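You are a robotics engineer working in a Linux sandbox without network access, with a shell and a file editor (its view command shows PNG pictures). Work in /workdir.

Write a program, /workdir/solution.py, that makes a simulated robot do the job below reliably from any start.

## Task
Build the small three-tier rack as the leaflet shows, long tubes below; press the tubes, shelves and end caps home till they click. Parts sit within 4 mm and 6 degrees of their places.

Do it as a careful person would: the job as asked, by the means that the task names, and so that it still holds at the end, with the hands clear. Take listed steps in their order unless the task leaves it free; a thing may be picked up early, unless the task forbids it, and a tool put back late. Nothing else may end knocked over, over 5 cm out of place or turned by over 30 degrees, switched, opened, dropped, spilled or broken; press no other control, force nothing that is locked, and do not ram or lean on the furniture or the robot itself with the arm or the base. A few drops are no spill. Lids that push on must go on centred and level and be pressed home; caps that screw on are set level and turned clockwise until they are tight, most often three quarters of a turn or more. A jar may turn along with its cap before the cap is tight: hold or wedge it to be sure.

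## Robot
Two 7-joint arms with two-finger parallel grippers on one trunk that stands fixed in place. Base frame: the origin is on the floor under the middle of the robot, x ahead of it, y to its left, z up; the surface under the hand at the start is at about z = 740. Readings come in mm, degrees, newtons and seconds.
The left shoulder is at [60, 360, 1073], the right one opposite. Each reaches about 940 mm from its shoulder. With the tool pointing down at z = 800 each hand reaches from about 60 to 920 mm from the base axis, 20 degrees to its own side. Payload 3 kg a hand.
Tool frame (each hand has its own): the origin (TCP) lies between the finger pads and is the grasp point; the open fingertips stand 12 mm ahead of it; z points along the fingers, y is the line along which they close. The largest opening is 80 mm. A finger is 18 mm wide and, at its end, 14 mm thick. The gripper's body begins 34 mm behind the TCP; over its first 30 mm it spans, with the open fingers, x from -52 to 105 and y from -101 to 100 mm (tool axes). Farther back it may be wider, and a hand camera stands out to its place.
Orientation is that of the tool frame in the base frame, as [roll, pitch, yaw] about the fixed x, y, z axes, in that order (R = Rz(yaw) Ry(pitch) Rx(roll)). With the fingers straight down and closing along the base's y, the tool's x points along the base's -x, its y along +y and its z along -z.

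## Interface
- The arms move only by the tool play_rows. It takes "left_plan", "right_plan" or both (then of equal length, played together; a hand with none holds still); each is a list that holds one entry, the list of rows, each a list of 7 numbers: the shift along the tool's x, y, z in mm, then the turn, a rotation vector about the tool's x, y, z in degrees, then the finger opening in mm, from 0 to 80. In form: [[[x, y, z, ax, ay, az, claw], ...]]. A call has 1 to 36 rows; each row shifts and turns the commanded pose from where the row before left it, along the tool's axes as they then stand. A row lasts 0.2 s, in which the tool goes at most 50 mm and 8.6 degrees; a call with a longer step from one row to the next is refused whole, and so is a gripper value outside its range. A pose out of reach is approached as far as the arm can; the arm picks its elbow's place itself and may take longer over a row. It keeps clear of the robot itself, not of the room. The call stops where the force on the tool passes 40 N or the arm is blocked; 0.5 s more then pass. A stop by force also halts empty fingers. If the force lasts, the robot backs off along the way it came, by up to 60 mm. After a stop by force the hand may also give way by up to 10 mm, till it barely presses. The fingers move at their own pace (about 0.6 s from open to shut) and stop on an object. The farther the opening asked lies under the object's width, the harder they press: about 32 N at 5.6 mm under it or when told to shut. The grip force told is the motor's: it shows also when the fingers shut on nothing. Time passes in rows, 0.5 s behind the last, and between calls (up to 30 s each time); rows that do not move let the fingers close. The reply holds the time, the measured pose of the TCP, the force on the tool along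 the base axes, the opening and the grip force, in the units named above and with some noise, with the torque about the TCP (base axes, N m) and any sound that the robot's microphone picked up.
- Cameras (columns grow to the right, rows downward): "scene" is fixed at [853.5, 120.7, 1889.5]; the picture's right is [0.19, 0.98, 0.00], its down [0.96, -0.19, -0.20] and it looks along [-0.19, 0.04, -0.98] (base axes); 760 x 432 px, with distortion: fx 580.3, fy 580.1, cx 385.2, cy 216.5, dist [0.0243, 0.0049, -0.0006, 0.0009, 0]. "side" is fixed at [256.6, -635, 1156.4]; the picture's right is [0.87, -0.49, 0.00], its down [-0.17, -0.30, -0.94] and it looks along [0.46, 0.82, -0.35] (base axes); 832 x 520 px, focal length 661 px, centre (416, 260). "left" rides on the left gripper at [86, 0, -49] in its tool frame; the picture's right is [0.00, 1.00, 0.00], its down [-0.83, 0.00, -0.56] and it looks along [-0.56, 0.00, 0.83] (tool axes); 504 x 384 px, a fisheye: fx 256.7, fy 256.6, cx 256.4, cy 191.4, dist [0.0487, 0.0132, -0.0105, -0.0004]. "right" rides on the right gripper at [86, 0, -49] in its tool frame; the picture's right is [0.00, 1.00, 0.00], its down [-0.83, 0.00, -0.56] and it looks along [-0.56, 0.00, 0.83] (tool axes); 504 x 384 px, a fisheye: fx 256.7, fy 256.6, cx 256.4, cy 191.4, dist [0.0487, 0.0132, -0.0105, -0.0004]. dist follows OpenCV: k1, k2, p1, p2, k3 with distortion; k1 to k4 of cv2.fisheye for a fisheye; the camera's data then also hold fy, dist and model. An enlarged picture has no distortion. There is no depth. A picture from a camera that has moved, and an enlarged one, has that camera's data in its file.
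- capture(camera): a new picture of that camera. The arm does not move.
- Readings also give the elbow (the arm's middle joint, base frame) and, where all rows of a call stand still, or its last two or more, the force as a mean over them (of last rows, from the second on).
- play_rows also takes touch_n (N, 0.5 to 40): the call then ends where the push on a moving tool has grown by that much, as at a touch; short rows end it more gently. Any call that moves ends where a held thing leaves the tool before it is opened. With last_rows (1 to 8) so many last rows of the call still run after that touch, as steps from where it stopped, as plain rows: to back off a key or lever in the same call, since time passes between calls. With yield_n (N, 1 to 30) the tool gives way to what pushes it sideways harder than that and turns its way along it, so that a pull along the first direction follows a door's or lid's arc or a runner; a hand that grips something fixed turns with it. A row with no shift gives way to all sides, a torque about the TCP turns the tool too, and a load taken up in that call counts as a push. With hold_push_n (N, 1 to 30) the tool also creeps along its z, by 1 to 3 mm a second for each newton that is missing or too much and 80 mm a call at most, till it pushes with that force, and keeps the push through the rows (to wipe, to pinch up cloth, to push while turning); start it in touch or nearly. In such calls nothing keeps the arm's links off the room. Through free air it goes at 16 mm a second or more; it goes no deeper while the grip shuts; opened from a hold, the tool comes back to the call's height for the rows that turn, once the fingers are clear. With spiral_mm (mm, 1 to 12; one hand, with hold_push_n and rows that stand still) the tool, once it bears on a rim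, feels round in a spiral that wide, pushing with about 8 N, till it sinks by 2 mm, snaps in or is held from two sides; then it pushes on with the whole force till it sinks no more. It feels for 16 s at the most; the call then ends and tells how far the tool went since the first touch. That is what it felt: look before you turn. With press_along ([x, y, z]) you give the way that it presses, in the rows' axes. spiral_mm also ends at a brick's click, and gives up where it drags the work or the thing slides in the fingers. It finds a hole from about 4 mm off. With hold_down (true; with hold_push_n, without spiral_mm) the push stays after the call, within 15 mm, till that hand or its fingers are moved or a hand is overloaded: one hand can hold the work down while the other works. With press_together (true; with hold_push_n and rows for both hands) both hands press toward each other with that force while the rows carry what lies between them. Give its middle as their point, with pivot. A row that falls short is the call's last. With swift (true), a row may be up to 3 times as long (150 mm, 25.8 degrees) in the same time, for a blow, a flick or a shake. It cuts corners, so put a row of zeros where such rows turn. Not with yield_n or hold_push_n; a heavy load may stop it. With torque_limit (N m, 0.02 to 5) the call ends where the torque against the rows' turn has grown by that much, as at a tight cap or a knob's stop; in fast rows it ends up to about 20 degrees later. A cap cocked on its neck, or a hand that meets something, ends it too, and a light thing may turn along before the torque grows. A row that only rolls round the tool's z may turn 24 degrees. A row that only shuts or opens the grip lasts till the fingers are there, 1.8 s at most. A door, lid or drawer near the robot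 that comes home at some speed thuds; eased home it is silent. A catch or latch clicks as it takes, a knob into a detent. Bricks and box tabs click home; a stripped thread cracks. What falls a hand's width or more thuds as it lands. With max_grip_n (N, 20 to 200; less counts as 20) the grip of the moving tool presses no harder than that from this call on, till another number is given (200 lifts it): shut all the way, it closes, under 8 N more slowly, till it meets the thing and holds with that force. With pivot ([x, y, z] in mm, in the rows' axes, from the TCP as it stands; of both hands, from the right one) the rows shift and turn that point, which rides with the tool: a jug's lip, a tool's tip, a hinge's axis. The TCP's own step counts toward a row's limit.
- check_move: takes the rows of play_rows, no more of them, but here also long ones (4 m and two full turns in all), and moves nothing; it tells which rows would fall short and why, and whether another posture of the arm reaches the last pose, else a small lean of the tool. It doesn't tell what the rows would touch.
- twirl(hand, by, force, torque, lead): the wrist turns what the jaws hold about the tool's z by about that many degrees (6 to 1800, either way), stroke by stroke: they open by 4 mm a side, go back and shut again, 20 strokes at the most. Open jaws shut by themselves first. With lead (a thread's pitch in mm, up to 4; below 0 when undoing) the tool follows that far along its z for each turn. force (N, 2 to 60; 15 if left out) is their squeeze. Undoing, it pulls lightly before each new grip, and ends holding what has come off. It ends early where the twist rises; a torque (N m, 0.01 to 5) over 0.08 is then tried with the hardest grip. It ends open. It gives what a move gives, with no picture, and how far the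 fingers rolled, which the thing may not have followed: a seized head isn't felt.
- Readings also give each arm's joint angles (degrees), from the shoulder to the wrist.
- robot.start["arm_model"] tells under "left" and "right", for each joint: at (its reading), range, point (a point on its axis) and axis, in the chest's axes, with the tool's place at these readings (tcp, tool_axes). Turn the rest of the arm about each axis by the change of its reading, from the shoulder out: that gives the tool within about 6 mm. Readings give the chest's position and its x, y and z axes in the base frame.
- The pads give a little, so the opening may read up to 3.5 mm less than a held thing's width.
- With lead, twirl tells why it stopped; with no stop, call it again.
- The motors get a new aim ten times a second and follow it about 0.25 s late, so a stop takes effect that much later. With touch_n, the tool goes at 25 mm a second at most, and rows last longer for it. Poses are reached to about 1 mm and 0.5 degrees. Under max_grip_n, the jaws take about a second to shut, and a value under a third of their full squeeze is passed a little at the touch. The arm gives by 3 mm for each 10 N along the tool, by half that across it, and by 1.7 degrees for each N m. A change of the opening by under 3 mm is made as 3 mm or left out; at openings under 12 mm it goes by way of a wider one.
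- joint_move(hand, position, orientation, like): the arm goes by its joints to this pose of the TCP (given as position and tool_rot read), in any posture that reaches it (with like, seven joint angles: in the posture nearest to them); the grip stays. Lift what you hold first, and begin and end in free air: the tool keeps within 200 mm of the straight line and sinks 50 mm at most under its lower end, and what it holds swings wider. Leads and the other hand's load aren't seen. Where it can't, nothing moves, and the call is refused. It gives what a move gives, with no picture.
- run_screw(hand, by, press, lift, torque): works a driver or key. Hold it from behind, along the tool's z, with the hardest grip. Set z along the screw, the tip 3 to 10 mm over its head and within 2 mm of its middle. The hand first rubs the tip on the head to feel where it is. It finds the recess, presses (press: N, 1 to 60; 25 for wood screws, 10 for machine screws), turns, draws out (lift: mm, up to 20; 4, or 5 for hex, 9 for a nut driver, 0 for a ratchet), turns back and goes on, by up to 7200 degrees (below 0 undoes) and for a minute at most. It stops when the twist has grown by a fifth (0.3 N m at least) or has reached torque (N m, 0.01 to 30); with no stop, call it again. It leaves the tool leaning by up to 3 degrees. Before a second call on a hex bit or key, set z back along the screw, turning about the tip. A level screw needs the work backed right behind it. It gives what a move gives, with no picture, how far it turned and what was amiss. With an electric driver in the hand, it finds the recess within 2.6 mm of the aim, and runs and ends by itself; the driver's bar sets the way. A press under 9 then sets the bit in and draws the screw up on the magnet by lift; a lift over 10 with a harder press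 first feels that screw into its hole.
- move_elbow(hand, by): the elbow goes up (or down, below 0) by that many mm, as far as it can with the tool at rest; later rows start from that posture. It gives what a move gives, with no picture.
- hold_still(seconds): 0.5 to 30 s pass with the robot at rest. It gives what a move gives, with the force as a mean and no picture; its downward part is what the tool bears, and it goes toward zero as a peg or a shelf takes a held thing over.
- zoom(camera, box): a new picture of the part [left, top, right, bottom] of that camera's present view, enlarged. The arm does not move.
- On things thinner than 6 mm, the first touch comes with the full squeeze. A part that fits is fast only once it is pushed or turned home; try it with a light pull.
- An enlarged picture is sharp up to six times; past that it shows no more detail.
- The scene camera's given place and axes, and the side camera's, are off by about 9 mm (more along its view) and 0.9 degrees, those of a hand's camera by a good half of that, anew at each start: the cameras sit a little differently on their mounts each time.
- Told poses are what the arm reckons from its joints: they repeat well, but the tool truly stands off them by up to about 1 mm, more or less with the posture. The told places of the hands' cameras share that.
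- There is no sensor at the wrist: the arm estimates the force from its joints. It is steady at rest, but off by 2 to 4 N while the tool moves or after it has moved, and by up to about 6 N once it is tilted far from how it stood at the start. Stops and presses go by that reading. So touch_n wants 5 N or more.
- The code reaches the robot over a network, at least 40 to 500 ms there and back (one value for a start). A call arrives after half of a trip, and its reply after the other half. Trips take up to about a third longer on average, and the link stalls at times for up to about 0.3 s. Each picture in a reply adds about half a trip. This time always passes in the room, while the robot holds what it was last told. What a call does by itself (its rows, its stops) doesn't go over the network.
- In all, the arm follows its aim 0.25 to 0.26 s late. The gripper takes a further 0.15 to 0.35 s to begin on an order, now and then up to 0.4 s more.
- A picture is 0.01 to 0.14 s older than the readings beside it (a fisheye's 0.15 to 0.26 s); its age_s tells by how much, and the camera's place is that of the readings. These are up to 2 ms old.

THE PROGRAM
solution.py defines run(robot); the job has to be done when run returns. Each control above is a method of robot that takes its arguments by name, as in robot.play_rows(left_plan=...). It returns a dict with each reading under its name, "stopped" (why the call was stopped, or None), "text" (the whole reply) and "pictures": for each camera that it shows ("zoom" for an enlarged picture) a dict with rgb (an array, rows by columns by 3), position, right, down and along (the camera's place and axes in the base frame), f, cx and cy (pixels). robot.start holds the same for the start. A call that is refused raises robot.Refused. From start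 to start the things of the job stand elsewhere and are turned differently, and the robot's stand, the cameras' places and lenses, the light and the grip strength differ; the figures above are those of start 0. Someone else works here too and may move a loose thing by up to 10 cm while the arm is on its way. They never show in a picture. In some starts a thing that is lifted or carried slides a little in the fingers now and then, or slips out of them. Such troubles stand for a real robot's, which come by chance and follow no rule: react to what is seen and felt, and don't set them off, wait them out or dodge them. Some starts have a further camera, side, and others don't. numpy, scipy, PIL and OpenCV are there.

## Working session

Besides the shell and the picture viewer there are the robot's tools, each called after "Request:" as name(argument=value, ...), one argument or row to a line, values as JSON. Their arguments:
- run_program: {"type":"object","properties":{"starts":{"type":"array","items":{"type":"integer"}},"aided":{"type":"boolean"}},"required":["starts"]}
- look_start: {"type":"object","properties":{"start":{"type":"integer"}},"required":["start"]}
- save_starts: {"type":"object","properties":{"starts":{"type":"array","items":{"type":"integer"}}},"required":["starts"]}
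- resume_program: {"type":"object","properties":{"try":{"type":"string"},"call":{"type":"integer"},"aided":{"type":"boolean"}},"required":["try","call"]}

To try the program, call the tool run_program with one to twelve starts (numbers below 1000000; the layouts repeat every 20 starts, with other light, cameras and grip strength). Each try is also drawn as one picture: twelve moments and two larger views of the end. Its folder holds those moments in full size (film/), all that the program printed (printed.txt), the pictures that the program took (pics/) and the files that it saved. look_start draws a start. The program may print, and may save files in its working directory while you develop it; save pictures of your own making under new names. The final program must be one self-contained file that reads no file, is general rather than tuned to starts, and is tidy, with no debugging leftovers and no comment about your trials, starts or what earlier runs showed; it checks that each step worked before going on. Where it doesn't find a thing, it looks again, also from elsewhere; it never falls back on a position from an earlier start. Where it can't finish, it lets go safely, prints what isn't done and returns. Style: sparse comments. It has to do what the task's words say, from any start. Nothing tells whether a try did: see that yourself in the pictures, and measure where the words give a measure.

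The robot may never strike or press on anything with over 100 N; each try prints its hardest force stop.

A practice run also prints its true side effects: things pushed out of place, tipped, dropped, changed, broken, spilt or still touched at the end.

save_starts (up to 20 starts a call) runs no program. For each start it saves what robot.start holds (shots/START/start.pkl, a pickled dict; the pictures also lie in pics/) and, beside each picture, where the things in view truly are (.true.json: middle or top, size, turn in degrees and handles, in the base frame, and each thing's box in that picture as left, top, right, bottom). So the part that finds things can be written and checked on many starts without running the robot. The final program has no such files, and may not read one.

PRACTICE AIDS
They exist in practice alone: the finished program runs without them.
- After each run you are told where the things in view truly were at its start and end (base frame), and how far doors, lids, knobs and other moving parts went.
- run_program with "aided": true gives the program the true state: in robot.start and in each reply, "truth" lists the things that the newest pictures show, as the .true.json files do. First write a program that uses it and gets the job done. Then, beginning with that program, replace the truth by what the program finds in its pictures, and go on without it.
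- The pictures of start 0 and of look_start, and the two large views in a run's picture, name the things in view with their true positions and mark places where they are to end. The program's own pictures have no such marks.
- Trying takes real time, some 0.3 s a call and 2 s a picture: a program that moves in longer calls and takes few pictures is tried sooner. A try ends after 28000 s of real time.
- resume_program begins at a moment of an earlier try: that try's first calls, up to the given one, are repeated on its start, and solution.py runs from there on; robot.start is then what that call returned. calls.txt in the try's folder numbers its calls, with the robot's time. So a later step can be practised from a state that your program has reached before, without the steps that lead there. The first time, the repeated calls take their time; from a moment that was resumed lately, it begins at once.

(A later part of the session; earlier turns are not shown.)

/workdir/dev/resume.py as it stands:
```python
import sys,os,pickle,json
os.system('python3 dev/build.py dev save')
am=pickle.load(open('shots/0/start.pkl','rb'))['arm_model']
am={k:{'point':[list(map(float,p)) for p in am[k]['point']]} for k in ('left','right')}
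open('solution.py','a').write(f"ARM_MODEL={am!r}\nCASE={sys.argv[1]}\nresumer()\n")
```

```bash
cd /workdir; cat src/f_job.py
```

```text
# ---------------------------------------------------------------- the job

LOOKOUTS = [(480, 370, -12), (660, 370, 0), (640, 90, 0), (470, 90, -12)]
LOOKOUT_HEIGHT, LOOKOUT_SHIFTS = 1100, (0, 45, -35)
STEPS = [LONG] * 4 + [PANEL] * 2 + [BLUE] + [SHORT] * 4 + [PANEL] * 2 + [RED] + [CAP] * 4
NUDGES = [(0, 0), (0, 0), (1, 0), (-1, 0), (0, 1), (0, -1), (2, 0), (-2, 0)]


def around(T, low, high):
    return apply(T, Box(low, high).corners())


class Job:
    def __init__(self, robot):
        self.arms = [Arm(robot, "left"), Arm(robot, "right")]
        self.planner = Planner(self.arms)
        self.world = self.site = self.to_press = self.dropped = None
        self.todo = list(STEPS)
        self.just_surveyed, self.shifts = False, 0

    # ------------------------------------------------------------ getting about

    def park(self, arm):
        if not arm.parked:
            arm.follow((self.world.route(arm, arm.home) if self.world else []) + [arm.home])
            arm.straighten()
            arm.parked = True

    def travel(self, arm, goal, rest=2):
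        for other in self.arms:
            if other is not arm:
                self.park(other)
        step = 21 if arm.load else 40
        arm.follow(self.world.route(arm, goal) if self.world else [goal], step)
        arm.straighten()
        arm.follow([goal], step, rest=rest)

    # ------------------------------------------------------------ looking

    def wide_views(self, shift):
        views = []
        for arm in sorted(self.arms, key=lambda arm: arm.parked):
            for x, y, tilt in LOOKOUTS:
                self.travel(arm, down((x + shift, (y - shift) * arm.sign, LOOKOUT_HEIGHT), 0, tilt))
                views.append(arm.look())
        return views

    def missing(self):
        """How many parts of each kind are needed but not known to stand anywhere."""
        needed = Counter(self.todo + [BLOCK] + [BLACK] * (not self.world.rack))
        return needed - Counter(part.kind for part in self.world.parts)

    def take_stock(self, views):
        """Finds the table and the large parts anew. Returns leads to the small parts, likeliest first."""
        keep_views(self, views)  # dev
        rack = self.world and self.world.rack
        blockers, standing, parts = [], [], []
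        if rack:
            self.find_rack(nearest(views, rack.deck.T, 1)[0], wide=True)
            blockers, standing = rack.block(rack.surface[:, 2].max()), [rack.deck]
        survey = Survey(views, blockers)
        for kind in [kind for kind in (RED, BLUE) if kind in self.todo] + [BLOCK] + [BLACK] * (not rack):
            T = survey.find_large(kind, footprint(standing + parts, 40), self.dropped and self.dropped.kind is kind)
            parts += [Part(kind, T)] if T is not None else self.world.of(BLOCK) if rack and kind is BLOCK else []
        room = self.world.room if rack else Room(survey.table_top(parts), (-540, 540))
        self.world, self.just_surveyed = World(room, parts, rack), True
        self.last_survey = map_picture(survey, room)  # dev
        allowed = (room.edge_distance > 6) & (room.far_distance > 15) & ~footprint(standing + parts, 8)
        tubes = [tube for block in self.world.of(BLOCK) for tube in survey.find_tubes(block) if tube.kind in self.todo]
        lying = survey.find_lying(self.todo[0], allowed, models(parts)) if rack and self.todo[0] in TUBES else []
        return survey.find_small(self.missing(), allowed, models(parts + tubes)) + lying + tubes

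    def first_stock(self, views):
        for lead in self.take_stock(views):
            if lead.kind in self.missing() and not lead.lean:
                self.world = self.world.with_part(lead)
        show_world(self, self.last_survey)  # dev

    def fallen(self, views):
        """Leads to missing parts on top of other things, then to the outline of a dropped one near where it fell."""
        rack = self.world.rack
        survey = Survey(views, rack.block(rack.deck.T[2, 3]) if rack else ())
        things, free = self.world.large, ~footprint(rack.fitted if rack else [], 12)
        tops = [(footprint([thing], 0) & free, thing.T[2, 3] - TABLE + (BLOCK.height if thing.kind is BLOCK else CLOTH_HEIGHT))
                for thing in things]
        for thing, (area, floor) in zip(things, tops):
            if thing.kind is not BLACK and (PANEL in self.missing() or CAP in self.missing()):
                yield from survey.find_small(self.missing(), area, floor=floor)[:2]
        if self.dropped and self.dropped.kind in SMALL and self.dropped.kind in self.missing():
            table = self.world.room.top & free & ~footprint(things, 0)
            yield from survey.find_near(self.dropped, [*tops, (table, 0)])
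            if self.dropped.kind in TUBES and self.dropped.kind in self.missing():
                yield from survey.find_fallen_tube(self.dropped, Terrain(things))

    def survey(self):
        """Looks over the table anew. Small parts that aren't where they were get a close look; unclear ones come last."""
        views, tried, unclear = [], [], []
        for shift in LOOKOUT_SHIFTS:
            views += self.wide_views(shift)
            known = [part for part in self.world.parts if part.kind in SMALL]
            leads = self.take_stock(views)
            for part in known:
                if any(part.near(lead, 6) for lead in leads):
                    self.world = self.world.with_part(part)
            for lead in chain(leads, known, self.fallen(views)):
                if self.wants(lead, [part for part in tried if part.lean == lead.lean]):
                    part, quality = self.inspect(lead)
                    if quality > 0.52 and self.wants(part):
                        self.world = self.world.with_part(part)
                    else:
                        tried.append(lead)
                        unclear.append((part, quality))
            show_world(self, self.last_survey)  # dev
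            if not self.missing():
                return
            print("Not found yet:", ", ".join(kind.name for kind in self.missing()))
        for part, quality in sorted(unclear, key=lambda found: -found[1]):
            if quality and self.wants(part):
                self.world = self.world.with_part(part)

    def wants(self, part, ruled_out=()):
        """Whether the part is of a missing kind and not one that is known already."""
        return part.kind in self.missing() and not any(part.near(other, 15) for other in [*self.world.parts, *ruled_out])

    def viewpoints(self, arm, centre, distance, lowest, wishes):
        """Tool poses that look at the centre, as near to each wish (turn, tilt, slant) as can be, and their cost."""
        options, poses = list(product(range(-80, 81, 10), (-15, 0, 10, 20, 30), (24, 34))), []
        for turn, tilt, slant in options:
            R = down((0, 0, 0), arm.heading(centre) + turn, tilt)[:3, :3]
            ray = R @ [-np.sin(np.radians(slant)), 0, np.cos(np.radians(slant))]
            poses.append(frame(centre - distance * ray - R @ arm.mount[:3, 3], R))
        poses, rack = np.array(poses), self.world.rack
        costs = np.where(poses[:, 2, 3] < lowest, np.inf, self.world.costs(arm, poses, arm.opening, margin=30))
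        if rack:
            costs += 30 * hidden(rack.block(rack.deck.T[2, 3]), (poses @ arm.mount)[:, :3, 3], centre, 12)
        costs = costs + norm((np.array(options) - np.array(wishes)[:, None]) / (5, 3, 6), axis=2)
        return poses[costs.argmin(1)], costs.min(1).sum()

    def close_views(self, T, low, high, tilt=0):
        """Enlarged pictures of a box from two sides, by the hand that gets there best."""
        centre, sides, views = apply(T, np.add(low, high) / 2), ((-45, tilt, 24), (45, tilt, 24)), []
        options = [(*self.viewpoints(arm, centre, distance, centre[2] + 70, sides), arm)
                   for distance in (190, 260, 340) for arm in self.arms]
        poses, cost, arm = min(options, key=lambda option: option[1] + option[0][:, 2, 3].mean() / 30)
        log('close', arm.side, cost)
        for pose in poses if np.isfinite(cost) else ():
            self.travel(arm, pose)
            views.append(arm.look(around(T, low, high)))
        return views

    def inspect(self, lead):
        """Looks at a small part closely. Returns it as it stands or lies, and how well it is seen (0: it isn't there)."""
        kind, blockers = lead.kind, self.world.beside(lead)
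        views = self.close_views(lead.T, kind.box.lo - 20, kind.box.hi + 20)
        if not views:
            return lead, 0
        if lead.propped:
            terrain = Terrain(self.world.large)
            lead = terrain.best_tube(views, kind, terrain.stick(lead.xy))[0]
        ways = [(0, 0), (180, 0), *product((90, 134), range(0, 360, 20))] if kind is CAP else [(lead.lean, 0)]
        guesses = [Part(kind, lead.stand @ flat(0, 0, 0, turn) @ resting(kind, lean)) for lean, turn in ways]
        fits = sorted((locate_part(views, guess, 12, 10, blockers=blockers) for guess in guesses), key=lambda f: -f[1])
        found = [(Part(kind, T), agreement(views, Part(kind, T), blockers)) for T, _ in fits[:6]]
        if lead.rolls:
            found = [Terrain(self.world.large).locate(views, lead)] + found * int(lead.middle[2] < TABLE + 6)
        part, quality = likeliest(found)
        for view in views: show(view, 'inspect', quality, (kind.model, part.T))  # dev
        log('INSPECT', kind.name, quality, part.xy, part.lean, yaw_of(part.T), versus(kind, part.T))
        inside_a_thing = hidden(blockers, part.middle[None], part.middle + UP, 1).any()
        least = 0.33 if kind in TUBES or kind is PANEL and not part.lean else 0.48
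        return part, quality if quality > least and not inside_a_thing else 0

    def calibrate(self, arm, target, fittings=()):
        """Measures how the hand's camera is mounted by looking at one thing from several sides."""
        model = target.kind.model + placed(models(fittings), inv(target.T))
        height = max(part.kind.height for part in [target, *fittings])
        T, sightings, arm.error[:] = target.T, [], 0
        wishes = (0, 0, 24), (-80, 0, 24), (0, 30, 24), (80, 0, 24)
        for pose in self.viewpoints(arm, apply(T, UP * height / 2), 225 + height / 3, TABLE + height + 45, wishes)[0]:
            self.travel(arm, pose)
            x, y = np.array(target.kind.size[:2]) / 2 + 12
            view = arm.look(around(T, (-x, -y, 0), (x, y, height)))
            depths = steps(6 if sightings else 24, 6)[:, None] * unit(view.eye - T[:3, 3])
            guesses = [T] + [slide(view, model, frame(depth) @ T, 25, 2.5, (-2, 0, 2))[0] for depth in depths]
            seen, quality = likeliest(fit([view], model, guess, [9] * 3 + [1] * 3, (8, 6, 4, 3, 2)) for guess in guesses)
            show(view, 'cal', quality, (model, seen))  # dev
            if quality > 0.55:
                points, tangents = view.outline(model, seen)
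                sightings.append((view, points, *view.edges_near(seen, points, tangents, 2)))
                arm.error[:], T = solve_mounting(sightings, T, arm.error)
            log('mount', arm.side, arm.error, T[:3, 3], yaw_of(T), quality)
        if len(sightings) < 3:
            raise Trouble(f"the {target.kind.name} isn't where it was")

    def get_bearings(self):
        """The first look round, with each hand's camera calibrated on a thing that it shows."""
        for shift in LOOKOUT_SHIFTS * 2:
            try:
                views = self.wide_views(shift)
                self.first_stock(views)
                for arm, kind in zip(self.arms, (BLACK, BLOCK)):
                    if not self.world.of(kind):
                        raise Trouble(f"the {kind.name} isn't in sight")
                    self.calibrate(arm, self.world.of(kind)[0], self.world.of(*TUBES) if kind is BLOCK else ())
                self.first_stock(views)
                checkpoint(self, views)  # dev
                return
            except Trouble as trouble:
                print("Trouble:", trouble)
        raise Trouble("too many troubles")

    def find_rack(self, view, blockers=(), wide=False):
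        rack = self.world.rack
        T, quality = locate([view], rack.model, rack.deck.T, 6, 2, 4, blockers=[*blockers, *rack.clutter])
        if wide:
            guess = slide(view, rack.model, rack.deck.T, 110, 5, range(-48, 49, 4), blockers=blockers)[0]
            clutter = placed(rack.clutter, guess @ inv(rack.deck.T))
            T, quality = likeliest([(T, quality), locate([view], rack.model, guess, 6, 3, blockers=[*blockers, *clutter])])
        show(view, 'rack', quality, (rack.model, T))  # dev
        log('rack', quality, T[:3, 3], yaw_of(T), T[:3, 3] - rack.deck.T[:3, 3])
        if quality < 0.35:
            raise Trouble("the rack isn't where it was")
        rack.deck.T = flat(*T[:2, 3], rack.deck.T[2, 3], yaw_of(T))

    def find_part(self, arm, part):
        """Measures the part from close by. Unless all was just surveyed, a poor match means that it was moved."""
        kind = part.kind
        view = arm.look(around(part.T, kind.box.lo - (8, 8, 0), kind.box.hi + (8, 8, 0)))
        T, quality = locate_part([view], part, 7, 3.5, blockers=self.world.beside(part))
        show(view, 'pick', quality, (kind.model, T))  # dev
        log('seen', kind.name, quality, T[:3, 3], yaw_of(T), T[:3, 3] - part.T[:3, 3], versus(kind, T))
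        if quality < (0.3 if self.just_surveyed else 0.6 if kind in SHELVES else 0.42):
            self.world = self.world.without(part)
            raise Trouble(f"the {kind.name} isn't where it was")
        part.T = T

    def measure_load(self, arm, view):
        kind = arm.load.kind
        T, quality = find_held(view, kind, arm.taken, arm.knocked)
        log('held', kind.name, quality, untwist(T @ inv(arm.taken)))
        show(view, 'held', quality, (kind.model, view.tool @ T))  # dev
        if quality < 0.2:
            raise Trouble(f"the {kind.name} sits badly in the fingers")
        arm.load.T = T
        log('   true', versus(kind, view.tool @ T, view.tool))

    # ------------------------------------------------------------ handling

    def pick(self, move):
        arm, part, grip, name = move.arm, move.part, move.grip, move.part.kind.name
        log('PICK', name, arm.side, part.xy, move.cost, yaw_of(move.grasp), 180 - lean_of(move.grasp), 'SLEEVE' * (grip is BY_SLEEVE), 'ASIDE' * (move.seat is None))
        offset, up = inv(part.T) @ move.grasp, part.T[:3, 2] if part.propped else UP
        arm.opening, arm.grip, arm.clicked = grip.opening, grip, False
        self.travel(arm, frame(grip.hover * up) @ move.grasp)
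        if not part.rolls:
            self.find_part(arm, part)
        self.just_surveyed, arm.knocked = False, part.propped
        for aside in (0, 1.5, -1.5):
            grasp = part.T @ offset @ flat(0, aside, 0)
            above = frame((((part.surface - grasp[:3, 3]) @ up).max() + 20) * up) @ grasp
            arm.follow([above], 15)
            if arm.lower(above, grasp, 5) < 3:
                break
            log('met something', aside, arm.pose[2, 3] - grasp[2, 3])
        else:
            arm.snags.append(grasp)
            raise Trouble(f"the fingers met something over the {name}")
        arm.set_opening(0)
        log('gripped', arm.read('grip_width'), arm.pose[2, 3] - grasp[2, 3])
        if not arm.holds():
            arm.set_opening(grip.opening)
            self.world = self.world.without(part)
            raise Trouble(f"the fingers missed the {name}")
        arm.taken = inv(arm.pose) @ part.T
        arm.taken[1, 3] -= apply(arm.taken, offset[:3, 3])[1]
        arm.load, self.world = Part(part.kind, arm.taken), self.world.without(part)
        arm.follow([frame(32 * up / up[2]) @ arm.pose], 12)

    def set_down(self, arm, goal):
        """Stands the load on the table. A part that had toppled is looked at afterwards."""
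        load, kind, righting = arm.load, arm.load.kind, arm.grip in TOPPLED.values()
        goal = self.world.best_goal(arm, load, goal, arm.grip)[1]
        self.travel(arm, raised(goal, 35) @ inv(load.T))
        if kind in GRIPS and not righting:
            self.measure_load(arm, arm.look(apply(arm.pose, load.surface)))
        tool = goal @ inv(load.T)
        arm.follow([raised(tool, 30)], 10)
        if arm.lower(raised(tool, 30), raised(tool, -1), 4, 6) > 5:
            raise Trouble(f"something is under the {kind.name}")
        arm.release()
        part = arm.let_go.at_rest(TABLE if righting else goal[2, 3])
        if not righting:
            self.world = self.world.with_part(part)
        arm.lift(part.surface[:, 2].max() - arm.pose[2, 3] + 35, 15)
        if righting:
            part, quality = self.inspect(part)
            if not quality:
                raise Trouble(f"the {kind.name} isn't where it was set down")
            self.world = self.world.with_part(part)

    def hand_over(self, move):
        """Passes a part that was taken toppled to the other hand. Returns what is left of the move."""
        giver, taker, kind = move.arm, move.taker, move.part.kind
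        giving, taking, pose = meeting(giver, giver.load)
        back = flat(0, 0, -60)
        self.travel(giver, down(MEETING_PLACE, yaw_of(giving)), rest=0)
        taker.grip, taker.opening, taker.knocked, taker.clicked = GRIPS[kind], GRIPS[kind].opening + 6, True, False
        try:
            giver.follow([giving], 20)
            taker.follow([taking @ back])
            if not taker.follow([taking], 5, touch_n=8):
                taker.set_opening(0)
            log('handover', taker.read('grip_width'), taker.read('force'), untwist(inv(taking) @ taker.pose), untwist(inv(giving) @ giver.pose), str(giver.read('joint angles')), str(taker.read('joint angles')))
            if taker.holds():
                taker.taken = inv(taker.pose) @ pose
                taker.load = Part(kind, taker.taken)
                giver.release()
        finally:
            holder, other = (taker, giver) if taker.load else (giver, taker)
            other.set_opening(other.grip.opening)
            other.follow([other.pose @ back, down(other.home[:3, 3], yaw_of(other.pose))], 25)
            holder.follow([down(MEETING_PLACE, yaw_of(holder.pose))])
        return replace(move, arm=taker) if holder is taker else replace(move, goal=move.part.T, seat=None)

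    def back_off(self):
        """Lowers a load that is still held till it rests on something, lets go, and lifts the hands."""
        for arm in self.arms:
            if arm.load:
                arm.lower(arm.pose, raised(arm.pose, TABLE - apply(arm.pose, arm.load.surface)[:, 2].min()))
                arm.release()
            if not arm.parked:
                arm.set_opening(arm.opening or arm.read("grip_width") + 6)
                arm.lift(40, 12)

    # ------------------------------------------------------------ fitting

    def align(self, arm, seat, gap):
        """Hovers over the seat, measures load and rack in one picture, and returns the tool pose that seats the load."""
        rack, load, kind = self.world.rack, arm.load, arm.load.kind
        self.travel(arm, raised(rack.deck.T @ seat, gap) @ inv(load.T))
        x, y = np.array(kind.size[:2]) / 2 + 25
        most_lean = 0.8 if kind in SHELVES else 3 if kind is CAP else 1.2
        most_turn = 0.3 if kind in SHELVES else 0.7 if kind is PANEL else np.inf
        for attempt in range(4):
            if attempt:
                arm.follow([raised(rack.deck.T @ seat, gap) @ inv(load.T)], 10, rest=2)
            view = arm.look(around(rack.deck.T @ seat, (-x, -y, 10 - seat[2, 3]), (x, y, gap + kind.height)))
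            self.measure_load(arm, view)
            held = arm.pose @ load.T
            self.find_rack(view, placed(kind.model, held))
            off = untwist(inv(rack.deck.T @ seat) @ held)
            log('align', off)
            if norm(off[:2]) < 5 and norm(off[3:5]) < most_lean and abs(off[5]) < most_turn:
                break
        return frame((rack.deck.T @ seat - held)[:3, 3]) @ arm.pose

    def insert(self, arm, seat):
        """Brings the load onto its seat and lets go; a tube or cap only once it has clicked."""
        rack, kind = self.world.rack, arm.load.kind
        goal = rack.goal(kind, seat)
        seat = seat @ inv(goal) @ self.world.best_goal(arm, arm.load, goal, arm.grip)[1]
        entry, stop = rack.entry(kind), max(rack.shortfall(kind), 1.5)
        gap = entry + (0.3 * kind.height if kind in TUBES else 25 if kind is CAP else 9)
        for nudge in NUDGES:
            tool = self.align(arm, seat, gap)
            tool[:2, 3] += tool[:2, :2] @ nudge * (1.1 if kind is CAP else 2)
            short = arm.lower(raised(tool, gap), raised(tool, stop), 3)
            log('short', short, arm.read('force'), arm.read('wrist_torque'))
            entered = short < (2.5 if kind is CAP else 9 if kind in TUBES else 6)
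            if arm.clicked and kind in ROUND or entered and self.settle(arm, seat):
                break
            arm.knocked = True
            arm.follow([raised(tool, gap)], 8)
        else:
            raise Trouble(f"the {kind.name} won't go onto its seat")
        if kind is not PANEL:
            self.count_in(kind, seat, arm.clicked)
        arm.release()
        arm.follow([raised(tool, entry * (kind is PANEL) + 50)], 15, rest=2 * (kind is PANEL))
        if kind is PANEL and not self.find_on_seat(arm, kind, seat):
            raise Trouble("the side panel isn't on its tubes")

    def settle(self, arm, seat):
        """Pushes a tube or cap till it clicks, or sees that a shelf lies on all four tubes."""
        kind = arm.load.kind
        if kind not in ROUND:
            return kind is PANEL or self.lies_level(arm, seat)
        for force in (13, 22) if kind is CAP else (19, 27):
            touched = arm.follow([raised(arm.pose, -13 if kind is CAP else -18)], 1.5, touch_n=force)
            log('press', arm.clicked, touched, arm.read('force'))
            if arm.clicked or not touched:
                break
        return arm.clicked

    def count_in(self, kind, seat, home):
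        self.world = self.world.with_rack(self.world.rack.plus(kind, seat))
        self.todo.pop(0)
        if not home:
            self.to_press = Part(kind, HERE if kind in SHELVES else seat)
        log('DONE', kind.name, len(self.todo))

    def lies_level(self, arm, seat):
        self.measure_load(arm, arm.look(apply(arm.pose, arm.load.surface)))
        held = arm.pose @ arm.load.T
        log('level', lean_of(held), held[2, 3] - (self.world.rack.deck.T @ seat)[2, 3])
        return lean_of(held) < 2 and held[2, 3] - (self.world.rack.deck.T @ seat)[2, 3] < 5.5

    def find_on_seat(self, arm, kind, seat):
        """Looks for a part that is no longer held on its seat, or on top of what leads to it."""
        rack, entry = self.world.rack, self.world.rack.entry(kind)
        T, low, high = rack.deck.T @ seat, kind.box.lo - 12, kind.box.hi + (12, 12, entry)
        outline = dict(blockers=placed(rack.model, rack.deck.T), silhouette=kind.dark)

        def best_fit(views):
            guesses = [raised(T, dz) for dz in (*range(0, int(rack.shortfall(kind)) + 8, 4), entry)]
            guesses += slide(views[0], kind.model, raised(T, entry), 8, 1, **outline)
            return likeliest(fit(views, kind.model, guess, (1.5, 1.5, 2, 0.1, 0.1, 0.3), (4, 3, 2, 2), **outline)
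                             for guess in guesses)

        views = [arm.look(around(T, low, high))]
        seen, quality = best_fit(views)
        if quality < 0.55:
            log('down1', quality, seen[2, 3] - T[2, 3])
            views = self.close_views(T, low, high, tilt=20) or views
            seen = best_fit(views)[0]
            quality = agreement(views, Part(kind, seen), outline["blockers"])
        height = seen[2, 3] - T[2, 3]
        for view in views: show(view, 'down', quality, (kind.model, seen))  # dev
        log('down', quality, height, versus(kind, seen))
        if quality < 0.4:
            return False
        if height < 0.75 * entry:
            self.count_in(kind, seat, height < 4 if kind is PANEL else arm.clicked)
        else:
            self.world = self.world.with_part(Part(kind, level(seen)))
        return True

    def fell_onto_seat(self, arm, kind, seat):
        rack = self.world.rack
        way = raised(rack.deck.T @ seat, rack.entry(kind) + 60)[:3, 3] - (arm.pose @ arm.taken)[:3, 3]
        if norm(way[:2]) > 60:
            return False
        arm.set_opening(arm.grip.opening)
        arm.follow([raised(arm.pose, max(way[2], 0)), frame(way) @ arm.pose], 15, rest=2)
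        return self.find_on_seat(arm, kind, seat)

    def press(self, part):
        """Presses a part that rests on its seat home with shut fingertips."""
        kind = part.kind
        top = apply(self.world.rack.deck.T @ part.T, UP * (CLOTH_HEIGHT if kind in SHELVES else kind.height))
        poses = np.array([down(top + 12 * UP, yaw) for yaw in range(0, 360, 10)])
        options = [(self.world.costs(arm, poses, 0, 45) + arm.parked, arm) for arm in self.arms]
        costs, arm = min(options, key=lambda option: option[0].min())
        tool = poses[costs.argmin()]
        arm.opening, arm.clicked = 0, False
        self.travel(arm, raised(tool, 45), rest=0)
        for force in (28, 35):
            arm.follow([raised(tool, 14)], 15)
            arm.lower(raised(tool, 14), raised(tool, -20), 2, force)
            log('pressed', arm.clicked, arm.pose[2, 3] - tool[2, 3], arm.read('force'))
            if arm.clicked:
                break
        else:
            print(f"The {kind.name} was pressed, but no click was heard.")
        self.to_press = None
        arm.follow([raised(tool, 45)], 15)

    # ------------------------------------------------------------ the whole

    def deliver(self, move, origin):
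        """Places what the hand has taken, or else puts it back."""
        arm, kind = move.arm, move.part.kind
        for attempt in range(3):
            try:
                if attempt:
                    arm.lift(min(70, 1150 - arm.pose[2, 3]), 15)
                if attempt and move.seat is not None:
                    arm.follow([arm.pose], rest=2)
                    self.find_rack(arm.look(), placed(arm.load.kind.model, arm.pose @ arm.load.T), wide=True)
                return self.set_down(arm, move.goal) if move.seat is None else self.insert(arm, move.seat)
            except Trouble as trouble:
                if isinstance(trouble, Slipped) and move.seat is not None and self.fell_onto_seat(arm, kind, move.seat):
                    return None
                if not arm.load:
                    self.dropped = arm.let_go.at_rest(TABLE)
                    raise
                print("Trouble:", trouble)
                log('TROUBLE', str(trouble))
        self.set_down(arm, origin)
        raise Trouble(f"the {kind.name} had to be put back")

    def shift_rack(self):
        """Carries the whole rack away from a part that fell too near it to be seen or taken."""
        world = self.world
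        hiding = self.dropped and self.dropped.kind in self.missing()
        move = self.planner.shift_rack(world.with_part(self.dropped) if hiding else world, self.todo)
        if not move:
            raise Trouble("the rack can't be moved")
        self.shifts += 1
        self.world, move.arm.let_go = World(world.room, world.parts + [move.part]), move.part
        try:
            self.pick(move)
            self.set_down(move.arm, move.goal)
        finally:
            self.back_off()
            self.world = world.with_rack(world.rack.moved_to(move.arm.let_go.T))
        self.survey()

    def step(self):
        if self.to_press:
            return self.press(self.to_press)
        if not self.world.rack and not self.world.of(BLACK):
            raise Trouble("no black shelf in sight")
        if not self.world.rack and (self.site is None or self.just_surveyed):
            self.site = self.planner.choose_site(self.world, self.todo)
        move = self.planner.next_move(self.world, self.site, self.todo)
        if move:
            self.pick(move)
            if move.taker:
                move = self.hand_over(move)
            return self.deliver(move, move.goal if move.part.lean else move.part.T)
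        if self.world.rack and self.just_surveyed and self.shifts < 2:
            return self.shift_rack()
        raise Trouble(f"no {(self.todo[0] if self.world.rack else BLACK).name} that can be placed")

    def build(self):
        self.get_bearings()
        troubles, in_doubt = 0, bool(self.missing())
        for _ in range(80):
            try:
                if in_doubt:
                    self.back_off()
                    self.survey()
                self.step()
                troubles, in_doubt = 0, False
            except Trouble as trouble:
                troubles, in_doubt = troubles + 1, True
                print("Trouble:", trouble)
                log('TROUBLE', str(trouble))
            if not self.todo and not self.to_press:
                return
            if troubles > 4:
                break
        raise Trouble("too many troubles")

    def withdraw(self):
        for arm in self.arms:
            for _ in range(3):
                try:
                    if arm.load:
                        self.back_off()
                    self.park(arm)
                except Trouble as trouble:
                    print("Trouble:", trouble)


def run(robot):
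    job = Job(robot)
    try:
        job.build()
        print("The rack is built.")
    except (Trouble, robot.Refused) as trouble:
        print(f"Stopped: {trouble}. Not fitted:", ", ".join(kind.name for kind in job.todo))
    job.withdraw()
```

```bash
cd /workdir; python3 dev/resume.py "((489,-53,-90),1,(541,52),(445,50),15)"; sed -n '/def resumer/,$p' src/z_dev.py; cat runs/054_start233/printed.txt; grep -n -i -E "propped|seen|held|trouble" runs/055_start217/log.txt | head -40
```

```text
2340 lines
def resumer():
    global run
    run0 = run
    class Proxy:
        def __init__(s, r):
            s.r = r; st = dict(r.hold_still(seconds=.5))
            st['pictures'] = {k: r.capture(camera=k)['pictures'][k] for k in ('left', 'right')}
            st['arm_model'] = ARM_MODEL; s.start = st
        def __getattr__(s, k): return getattr(s.r, k)
    def run(robot): run0(Proxy(robot))
    def bearings(self):
        (x, y, yaw), n, seats, drop, stop = CASE
        for arm in self.arms: arm.set_opening(30); arm.lift(max(1080 - arm.pose[2, 3], 1))
        views = self.wide_views(0)
        rack = Rack(Part(BLACK, flat(x, y, TABLE, yaw)))
        for kind in STEPS[:n]: rack = rack.plus(kind, min(rack.seats(kind), key=lambda s: norm((rack.deck.T @ s)[:2, 3] - seats)))
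        self.todo = STEPS[n:]
        self.world = World(Room(Survey(views).table_top([rack.deck]), (-540, 540)), [], rack)
        self.first_stock(views)
        self.calibrate(self.arms[0], self.world.of(RED)[0]); self.calibrate(self.arms[1], self.world.of(BLOCK)[0])
        self.first_stock(views); self.dropped = Part(self.todo[0], flat(*drop, TABLE))
        self.world = self.world.without(*self.world.of(self.todo[0])[-1:])
    _step = Job.step
    def step(self):
        if len(self.todo) <= CASE[-1] and not self.to_press: self.todo = []; return
        return _step(self)
    Job.get_bearings, Job.step = bearings, step
Trouble: the black shelf isn't where it was
Trouble: the long tube left the fingers
Not found yet: long tube
Not found yet: long tube
Not found yet: long tube
Trouble: the fingers missed the long tube
Not found yet: long tube
Not found yet: long tube
Not found yet: long tube
Trouble: the fingers missed the long tube
Not found yet: long tube
Not found yet: long tube
Not found yet: long tube
Trouble: the fingers missed the long tube
Not found yet: long tube
Not found yet: long tube
Not found yet: long tube
Trouble: the fingers missed the long tube
Stopped: too many troubles. Not fitted: long tube, long tube, long tube, side panel, side panel, blue shelf, short tube, short tube, short tube, short tube, side panel, side panel, red shelf, end cap, end cap, end cap, end cap
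56:[635|471] propped 0.66 0.38 11.74 [658.41 264.55 781.7 ] 24.83
83:[707|551] propped 0.68 0.37 11.84 [658.48 264.6  781.19] 24.73
101:[766|617] propped 0.69 0.38 11.88 [658.39 264.72 781.3 ] 24.73
140:[858|705] seen blue shelf 0.91 [662.04 266.6  763.3 ] 24.83 [0.03 0.39 0.59] T[0.5 0.  0.1] tilt 12/11.8 dyaw 0
142:[870|719] held blue shelf 0.79 [-0.07 -0.81  0.14 -0.23 -0.25 -0.21]
143:[870|719]    pic o032_held
148:[873|724] held blue shelf 0.8 [ 0.06 -0.69 -0.16 -0.21 -0.3  -0.2 ]
149:[873|724]    pic o034_held
155:[876|732] held blue shelf 0.79 [-0.16 -0.68  0.19 -0.19 -0.21 -0.2 ]
156:[876|732]    pic o036_held
```

```bash
cd /workdir; cat src/c_map.py
```

```text
# ---------------------------------------------------------------- finding things on the table

CELL = 3.0
ORIGIN = np.array([220.0, -520.0])
GRID = ORIGIN + CELL * np.stack(np.mgrid[:290, :460], -1)


def cells(xy):
    index = np.round((np.asarray(xy)[..., :2] - ORIGIN) / CELL).astype(int)
    return np.clip(index[..., 0], 0, GRID.shape[0] - 1), np.clip(index[..., 1], 0, GRID.shape[1] - 1)


def grid_at(z):
    return np.dstack([GRID, np.full(GRID.shape[:2], z)])


def footprint(parts, margin):
    mask = np.zeros(GRID.shape[:2], np.uint8)
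    for part in parts:
        corners = (apply(part.T, part.kind.box.corners())[:, :2] - ORIGIN) / CELL
        cv2.fillConvexPoly(mask, cv2.convexHull(np.int32(corners[:, ::-1].round())), 1)
    return cv2.dilate(mask, disc(margin)) > 0


def distance_map(free):
    """Distance to the nearest cell that isn't free; negative inside such cells."""
    inside, outside = (cv2.distanceTransform(mask.astype(np.uint8), cv2.DIST_L2, 5) for mask in (free, ~free))
    return CELL * np.clip(inside - outside, -500, 500)


def opened(mask, kernel):
    return cv2.morphologyEx(np.uint8(mask), cv2.MORPH_OPEN, kernel)


def far_distance(top):
    """Distance to what lies behind the table top."""
    behind = np.cumsum(top[::-1], axis=0)[::-1] == 0
    return distance_map(opened(behind & top.any(0), np.ones((1, 9))) == 0)


def ramp(x, lo, hi):
    return np.clip((x - lo) / (hi - lo), 0, 1)


def disc(radius):
    return cv2.getStructuringElement(cv2.MORPH_ELLIPSE, (2 * int(radius / CELL) + 1,) * 2)


def stencil(shape, yaw):
    """The mean over the cells where shape(x, y) holds, as a filter kernel."""
    x, y = CELL * np.mgrid[-48:49, -48:49]
    c, s = np.cos(np.radians(yaw)), np.sin(np.radians(yaw))
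    mask = shape(abs(c * x + s * y), abs(c * y - s * x))
    return (mask / mask.sum()).astype(np.float32)


def match(terms, yaws):
    """Best score and yaw in each cell; a term is (map, shape, weight)."""
    scores = np.array([sum(weight * cv2.filter2D(image, -1, stencil(shape, yaw)) for image, shape, weight in terms)
                       for yaw in yaws])
    return scores.max(0), np.asarray(yaws)[scores.argmax(0)]


def peaks(score, yaw, floor, apart, most):
    score = score.copy()
    for _ in range(most):
        best = np.unravel_index(score.argmax(), score.shape)
        if score[best] < floor:
            return
        yield flat(*GRID[best], TABLE, yaw[best])
        score[norm(GRID - GRID[best], axis=2) < apart] = -np.inf


class Terrain:
    """The table with the shelves and the block on it, as ground for a tube to fall on."""

    def __init__(self, things):
        self.heights, self.bars, self.ends = np.full(GRID.shape[:2], TABLE), [], []
        for thing in things:
            x, y, _ = abs(apply(inv(thing.T), grid_at(0))).transpose(2, 0, 1)
            areas = [((x < 100) & (y < 46), BLOCK.height)]
            if thing.kind in SHELVES:
                areas = [((x < 83) & (y < 56), CLOTH_HEIGHT), ((abs(x - 105) < 6) & (y < 56), BAR_HEIGHT),
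                         (np.hypot(x - 105, y - 52) < 9, SOCKET_HEIGHT)]
                self.bars += [apply(thing.T, Box((99 * s, -61, 7), (111 * s, 61, 35)).corners()) for s in (-1, 1)]
                self.ends += [thing.T @ flat(92 * s, 0, 0, 90 - 90 * s) for s in (-1, 1)]
            for area, height in areas:
                self.heights[area] = thing.T[2, 3] + height

    def lay(self, kind, stands):
        """How a tube rests along the x axis of each level pose: with its middle as low as can be."""
        along, tilts = np.linspace(-0.5, 0.5, 31) * kind.height, np.arange(-30, 31)
        under = np.float32(self.heights[cells(apply_each(stands, along[:, None] * [1, 0, 0]))])
        middles = (under[:, None] - np.float32(np.tan(np.radians(tilts))[:, None] * along)).max(2) + 0.01 * abs(tilts)
        leaning = np.array([frame(R=rot([0, 90 - tilt, 0])) @ flat(0, 0, -kind.height / 2) for tilt in tilts])
        poses = stands @ leaning[middles.argmin(1)]
        poses[:, 2, 3] += middles.min(1) + kind.size[0] / 2 - stands[:, 2, 3]
        return poses

    def stick(self, xy):
        """How a tube stands in the nearest gap between a shelf's end bar and its cloth, leaning on either."""
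        end = min(self.ends, key=lambda T: norm(T[:2, 3] - xy))
        axes = [frame(z * UP, rot([0, lean, 0]) @ rot([aside, 0, 0]))
                for (lean, z), aside in product(((35, 27), (-23, 16)), steps(44, 1.5))]
        feet = np.array([T @ flat(0, 0, (3 - T[2, 3]) / T[2, 2]) for T in axes])
        return np.concatenate([end @ flat(0, y, 0) @ feet for y in steps(42, 1.5)])

    def best_tube(self, views, kind, poses):
        """A tube's edges mirror what lies round it, but its back shows as a stripe that is paler or of another hue."""
        beyond, scores = np.array([3, 6, 9]), 0
        points = apply_each(poses, np.r_[-beyond, kind.height + beyond, np.linspace(2, kind.height - 2, 24)][:, None] * UP)
        for view in views:
            image, aside = np.log(view.image + 15), unit(np.cross(poses[:, None, :3, 2], points - view.eye))
            for bar in self.bars:
                if view.inside(view.project(bar)).any():
                    cv2.fillConvexPoly(image, cv2.convexHull(np.int32(view.project(bar))), [np.nan] * 3)
            across = np.array([sample(image, view.project(points + k * aside)) for k in (-7.5, 7.5, -3, -1, 1, 3)])
            sides, back = across[:2], across[2:].mean(0)
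            contrast = np.maximum(back.min(2) - sides.min(3).max(0), 0) + 2 * (back - sides).std(3).min(0)
            shown = np.nan_to_num(contrast / (contrast + 0.25), nan=0.3) * view.inside(view.project(points))
            scores += (shown[:, 6:].mean(1) - 0.5 * shown[:, :6].mean(1)) / len(views)
        return Part(kind, poses[scores.argmax()]), scores.max()

    def locate(self, views, tube):
        for span, step in (14, 2), (2.4, 0.6):
            moves = np.array([flat(2 * x, y, 0, turn) for x, y, turn in product(steps(span, step), repeat=3)])
            tube, quality = self.best_tube(views, tube.kind, self.lay(tube.kind, level(tube.stand) @ moves))
        return tube, quality


def nearest(views, T, count, blockers=()):
    """The wide pictures that show the place best."""
    def rank(view):
        points = T[:3, 3] + [[50, 0, 10], [0, 0, 10], [-50, 0, 10]]
        seen = view.sees(points) & ~hidden(blockers, points, view.eye, 6)
        return norm(view.eye - T[:3, 3]) + 300 * (~seen).sum()
    return sorted(views, key=rank)[:count]


class Survey:
    """Colour maps of the table, merged from wide pictures."""
    COLOURS = ("table", "dark", "red", "blue", "wood", "other", "green")

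    def __init__(self, views, blockers=()):
        self.views, self.blockers, self.layers = views, list(blockers), {}
        hands = {view.hand for view in views}
        tints = {hand: self.table_tint([view for view in views if view.hand == hand]) for hand in hands}
        self.colours = [self.classify(view, tints[view.hand]) for view in views]

    @staticmethod
    def tint(image):
        log = np.log(image + 10)
        return log[..., [0, 2]] - log[..., 1:2]

    def table_tint(self, views):
        ground = grid_at(TABLE)[::3, ::3]
        tints = np.vstack([self.tint(sample(view.image, view.project(ground)))[
            view.sees(ground) & (norm(ground - view.eye, axis=2) < 480)] for view in views])
        greenness = -tints.sum(1)
        centre = np.median(tints[greenness > np.percentile(greenness, 50)], axis=0)
        for _ in range(5):
            centre = np.median(tints[norm(tints - centre, axis=1) < 0.08], axis=0)
        return centre

    def classify(self, view, table_tint):
        tint = self.tint(view.image) - table_tint
        red, blue = tint[..., 0], tint[..., 1]
        light = view.image.mean(2)
        alike = ramp(norm(tint, axis=2), 0.125, 0.08)
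        bare = (alike * (light > 0.5 * np.median(light[alike > 0.5]))).astype(np.float32)
        spread = [cv2.GaussianBlur(cv2.resize(image, None, fx=0.25, fy=0.25, interpolation=cv2.INTER_AREA), (0, 0), 7)
                  for image in (bare * light, bare)]
        around = cv2.resize((spread[0] + 1e-3 * np.median(light)) / (spread[1] + 1e-3), light.shape[::-1])
        dark = ramp(light / around, 0.65, 0.45) * ramp(norm(tint, axis=2), 0.5, 0.35)
        table = alike * (1 - dark)
        wood = ramp(red, 0.12, 0.2) * ramp(blue, -0.06, -0.13)
        layers = table, dark, ramp(red, 0.5, 0.65), ramp(blue, 0.3, 0.42), wood, 1 - table, -(red + blue) / 2
        return np.dstack(layers).astype(np.float16)

    def layer(self, colour, height):
        """How much of that colour the pictures show at that height over the table; near pictures count more."""
        if height not in self.layers:
            points, total, weights = grid_at(TABLE + height), 0, 0
            for view, colours in zip(self.views, self.colours):
                seen = view.sees(points)
                seen[seen] = ~hidden(self.blockers, points[seen], view.eye, 6)
                weight = np.float32(seen * (400 / norm(points - view.eye, axis=2)) ** 6)[..., None]
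                total, weights = total + sample(np.float32(colours), view.project(points)) * weight, weights + weight
            unseen = np.float32([-(name == "green") for name in self.COLOURS])
            self.layers[height] = np.where(weights > 1e-4, total / (weights + 1e-9), unseen)
        return self.layers[height][..., self.COLOURS.index(colour)].copy()

    def nearest(self, T, count):
        return nearest(self.views, T, count, self.blockers)

    def find_large(self, kind, taken, fell):
        """Pose of a shelf or the block, or None."""
        other = self.layer("other", CLOTH_HEIGHT)
        if kind is BLACK:
            colour = other - sum(self.layer(name, CLOTH_HEIGHT) for name in ("red", "blue", "wood"))
        else:
            colour = self.layer({RED: "red", BLUE: "blue", BLOCK: "wood"}[kind], CLOTH_HEIGHT)
        a, b = (98, 44) if kind is BLOCK else (81, 54)
        long, wide = kind.size[0] / 2, kind.size[1] / 2
        terms = [(colour, lambda x, y: (x < a) & (y < b), 1.0),
                 (other, lambda x, y: (x < long + 22) & (y < wide + 22) & ((x > long + 4) | (y > wide + 4)), -0.7)]
        if kind is BLACK:
            terms += [(other, lambda x, y: (abs(x - 100) < 9) & (y < 58), 0.3)]
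        else:
            terms += [(colour, lambda x, y: (x < a + 16) & (y < b + 16) & ((x > a + 4) | (y > b + 4)), -0.5)]
        score, yaw = match(terms, np.arange(0, 180, 5))
        score[taken] = -1
        found = [locate(self.nearest(T, 1), kind.model, T, 15, 7.5, blockers=self.blockers)
                 for T in peaks(score, yaw, 0.3, 60, 3)]
        T, quality = likeliest(found)
        log('large', kind.name, score.max(), [f[1] for f in found])
        if fell and found:
            T, quality = self.find_propped(kind, T) or (T, quality)
        return T if quality > 0.3 else None

    def find_propped(self, kind, T):
        """The pose of a shelf near T and how well it is seen, if it clearly leans on something."""
        views, found = self.nearest(T, 3), []
        for roll, pitch in product(steps(30, 10), steps(24, 6)):
            guess = T @ twist([0, 0, 0, roll, pitch, 0])
            guess = raised(guess, TABLE - apply(guess, kind.surface)[:, 2].min())
            guess = slide(views[0], kind.model, guess, 24, 3, steps(6, 3), blockers=self.blockers)[0]
            found.append(fit(views, kind.model, guess, (6, 6, 6, 4, 4, 4), (5, 3), blockers=self.blockers))
        best, quality = likeliest(fit(views, kind.model, guess, (6, 6, 6, 4, 4, 4), blockers=self.blockers)
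                                  for guess, _ in sorted(found, key=lambda f: -f[1])[:5])
        lying_level = locate(views, kind.model, T, 6, 2, blockers=self.blockers)[1]
        log('propped', quality, lying_level, lean_of(best), Part(kind, best).middle, yaw_of(best))
        return (best, quality) if lean_of(best) > 1.5 and quality > lying_level + 0.05 else None

    def find_tubes(self, block):
        """The tubes that may stand in the block, likeliest first; each row holds one length."""
        views, rows = self.nearest(block.T, 3), []
        blockers = block.model + self.blockers
        for kind, holes in product(TUBES, (HOLES[:4], HOLES[4:])):
            tubes = [Part(kind, block.T @ flat(x, y, HOLE_FLOOR)) for x, y in holes]
            rows.append([(fit(views, kind.model, tube.T, [1, 1] + [0.01] * 4, (3, 2), blockers=blockers)[1], tube)
                         for tube in tubes])
        log('tubes', np.array([[q for q, _ in row] for row in rows]).ravel())
        found = max(rows[0] + rows[3], rows[1] + rows[2], key=lambda found: sum(quality for quality, _ in found))
        return [tube for quality, tube in sorted(found, key=lambda f: -f[0]) if quality > 0.1]

    def table_top(self, parts):
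        """The cells that are bare table or lie under or between the parts, up to the leaflet's foot and corners."""
        top = self.layer("table", 0) > 0.5
        rows = top.mean(1) > 0.3 * top.mean(1).max()
        green = cv2.GaussianBlur(self.layer("green", 0), (0, 0), 1)
        top &= np.percentile(green[rows], 80, axis=0) > -0.045
        _, labels, stats, _ = cv2.connectedComponentsWithStats(opened(top | footprint(parts, 6), disc(7)))
        top = (labels == 1 + stats[1:, cv2.CC_STAT_AREA].argmax()).astype(np.uint8)
        top = cv2.morphologyEx(np.pad(top, 40), cv2.MORPH_CLOSE, disc(75))[40:-40, 40:-40] > 0
        paper = (self.layer("other", 0) - self.layer("dark", 0) > 0.5) & ~footprint(parts, 12)
        corners = opened(paper, np.ones((11, 11))) & top & (far_distance(top) < 60)
        return top & (np.cumsum(corners, axis=0) == 0)

    def match_outline(self, kind, lean, allowed, floor, yaws):
        """Like match, but by the edges in the nearest pictures."""
        model, places = placed(kind.model, resting(kind, lean)), grid_at(TABLE + floor)[allowed]
        scores = np.zeros((len(yaws), *allowed.shape), np.float32)
        for score, yaw in zip(scores, yaws):
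            T = flat(*places.mean(0), yaw)
            score[allowed] = np.mean([edge_scores(view, model, [T], apply(inv(T), places), CELL)[:, 0]
                                      for view in self.nearest(T, 5)], axis=0)
        return scores.max(0), np.asarray(yaws)[scores.argmax(0)]

    def spot(self, kind, lean, terms, allowed, floor, blockers, count):
        """Parts at the best matches of a template, or else of their outline, with a score and how well they are seen."""
        yaws = [0] if kind in ROUND and not lean else np.arange(0, 180, 4)
        score, yaw = match(terms, yaws) if terms else self.match_outline(kind, lean, allowed, floor, yaws)
        for T in peaks(np.where(allowed, score, 0), yaw, 0.3 if kind in ROUND else 0.4, 18, 3 * count):
            guess = Part(kind, raised(T, floor) @ resting(kind, lean))
            seen, quality = locate_part(self.nearest(raised(T, floor), 2), guess, 4, 3, blockers=blockers + self.blockers)
            log('small', kind.name, lean, floor, guess.xy, yaw_of(T), score[cells(T[:3, 3])], quality)
            yield quality + score[cells(T[:3, 3])], quality, Part(kind, seen)

    def find_small(self, wanted, allowed, blockers=(), floor=0):
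        """Panels and caps in the allowed cells, that high over the table: a few more than wanted, likeliest first."""
        low, middle, high = (self.layer("dark", floor + height) for height in (9, 26, 44))
        tall = np.minimum(np.minimum(low, middle), high)
        standing = [(tall, lambda x, y: np.hypot(x, y - 52) < 7, 0.6), (tall, lambda x, y: (x < 2.5) & (y < 42), 0.4),
                    (tall, lambda x, y: (abs(x - 15) < 4) & (y < 40), -0.3)]
        found = list(self.spot(PANEL, 0, standing, allowed, floor, [*blockers], wanted[PANEL]))
        free = allowed & ~footprint(self.best_apart(found, wanted[PANEL], 0.42), 15)
        grey = free * (self.layer("other", floor + 9) - sum(self.layer(name, floor + 9) for name in ("red", "blue", "wood")))
        lying = [(grey, lambda x, y: (x < 23) & (y < 58), 1.0),
                 (grey, lambda x, y: (x < 42) & (y < 78) & ((x > 31) | (y > 67)), -1.0)]
        found += self.spot(PANEL, 90, lying, free, floor, [*blockers], wanted[PANEL])
        panels = self.best_apart(found, wanted[PANEL] + 2, 0.25)
        sure = panels[:wanted[PANEL]]
        dot = [(low, lambda x, y: np.hypot(x, y) < 10, 1.0), (low, lambda x, y: abs(np.hypot(x, y) - 23) < 3, -1.0)]
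        found = self.spot(CAP, 0, dot, allowed & ~footprint(sure, 9), floor, [*blockers, *models(sure)], wanted[CAP])
        return panels + self.best_apart(found, wanted[CAP] + 2, 0.2)

    def find_lying(self, tube, allowed, blockers):
        other, half = self.layer("other", 5) - self.layer("dark", 5), tube.height / 2
        stroke = [(other, lambda x, y: (x < half - 3) & (y < 3.5), 1.0),
                  (other, lambda x, y: (x < half) & (abs(y - 15) < 4), -1.0)]
        return self.best_apart(self.spot(tube, 90, stroke, allowed, 0, blockers, 1), 2, 0.3)

    def find_near(self, part, floors):
        """Looks for the outline alone, as tubes mirror the table and dark parts are lost on the black shelf."""
        near, found = norm(GRID - part.xy, axis=2) < 80, []
        for area, floor in floors:
            for lean, allowed in (0, near & area), (90, near & (distance_map(area) > 20) & (floor > 0)):
                if allowed.any() and (not lean or part.kind is PANEL):
                    found += self.spot(part.kind, lean, None, allowed, floor, [], 1)
        return self.best_apart(found, 3, 0.4)

    def find_fallen_tube(self, tube, terrain):
        views, shifts = self.nearest(tube.T, 3), np.array([flat(x, y, 0) for x in steps(110, 12) for y in steps(110, 3)])
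        lying = (terrain.lay(tube.kind, flat(*tube.xy, TABLE, yaw) @ shifts) for yaw in range(0, 180, 4))
        for ways in [terrain.stick(tube.xy)], lying:
            found = [terrain.best_tube(views, tube.kind, poses) for poses in ways]
            log('fallen tube', max(f[1] for f in found))
            yield from self.best_apart([(quality, quality, part) for part, quality in found], 3, 0.27)

    @staticmethod
    def best_apart(found, count, floor):
        parts = []
        for _, quality, part in sorted(found, key=lambda f: -f[0]):
            inner = (part.surface + part.surface.mean(0)) / 2
            clash = any(other.kind.box.distance(apply(inv(other.T), inner)).min() < 0 for other in parts)
            if quality > floor and not clash and len(parts) < count:
                parts.append(part)
        return parts
```

Request:
resume_program(
  try="054_start233",
  call=217,
  aided=true,
)

```text
start 233: the program ran to its end; ended at 2389 s after 876 calls; force stops 0; side effects: none; picture: runs/056_start233/film.png
truly, at the start (base frame, mm): black rack shelf middle [666.0, 203.0, 759.0], turned -100.0 degrees; stiff side panel middle [519.0, 10.0, 766.0], turned 179.0 degrees; stiff side panel middle [420.0, -131.0, 766.0], turned 153.0 degrees; stiff side panel middle [533.0, -92.0, 766.0], turned 85.0 degrees; stiff side panel middle [432.0, -279.0, 766.0], turned 65.0 degrees; long rack tube middle [707.0, -82.0, 807.0], turned -88.0 degrees; long rack tube middle [709.0, -130.0, 807.0], turned -88.0 degrees; long rack tube middle [711.0, -178.0, 807.0], turned -88.0 degrees; long rack tube middle [712.0, -226.0, 807.0], turned -88.0 degrees; blue rack shelf middle [735.0, 476.0, 759.0], turned 161.0 degrees; short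 rack tube middle [659.0, -84.0, 790.0], turned -88.0 degrees; short rack tube middle [661.0, -132.0, 790.0], turned -88.0 degrees; short rack tube middle [663.0, -180.0, 790.0], turned -88.0 degrees; short rack tube middle [664.0, -228.0, 790.0], turned -88.0 degrees; red rack shelf middle [456.0, 476.0, 759.0], turned -102.0 degrees; end cap middle [532.0, 171.0, 750.0], turned -34.0 degrees
truly, at the end (base frame, mm): black rack shelf middle [489.0, -53.0, 759.0], turned -90.0 degrees; stiff side panel middle [634.0, 381.0, 766.0], turned -105.0 degrees; stiff side panel middle [472.0, 273.0, 766.0], turned -90.0 degrees; stiff side panel middle [724.0, -323.0, 766.0], turned 90.0 degrees; stiff side panel middle [432.0, -279.0, 766.0], turned 65.0 degrees; long rack tube middle [467.0, 56.0, 793.0], turned -80.0 degrees; long rack tube middle [541.0, 52.0, 827.0], turned -101.0 degrees; long rack tube middle [711.0, -178.0, 807.0], turned -88.0 degrees; long rack tube middle [712.0, -226.0, 807.0], turned -88.0 degrees; blue rack shelf middle [735.0, 476.0, 759.0], turned 161.0 degrees; short rack tube middle [660.0, -83.0, 790.0], turned -88.0 degrees; short rack tube middle [661.0, -131.0, 790.0], turned -88.0 degrees; short rack tube middle [663.0, -179.0, 790.0], turned -88.0 degrees; short rack tube middle [664.0, -227.0, 790.0], turned -88.0 degrees; red rack shelf middle [456.0, 476.0, 759.0], turned -102.0 degrees; end cap middle [532.0, 171.0, 750.0], turned -34.0 degrees
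Not found yet: long tube
Not found yet: long tube
Not found yet: long tube
Trouble: the fingers missed the long tube
Not found yet: long tube
Not found yet: long tube
Not found yet: long tube
Trouble: the fingers missed the long tube
Not found yet: long tube
Not found yet: long tube
Not found yet: long tube
Trouble: the fingers missed the long tube
Not found yet: long tube
Not found yet: long tube
Not found yet: long tube
Trouble: the fingers missed the long tube
Not found yet: long tube
Not found yet: long tube
Not found yet: long tube
Trouble: the fingers missed the long tube
Stopped: too many troubles. Not fitted: long tube, long tube, long tube, side panel, side panel, blue shelf, short tube, short tube, short tube, short tube, side panel, side panel, red shelf, end cap, end cap, end cap, end cap
```

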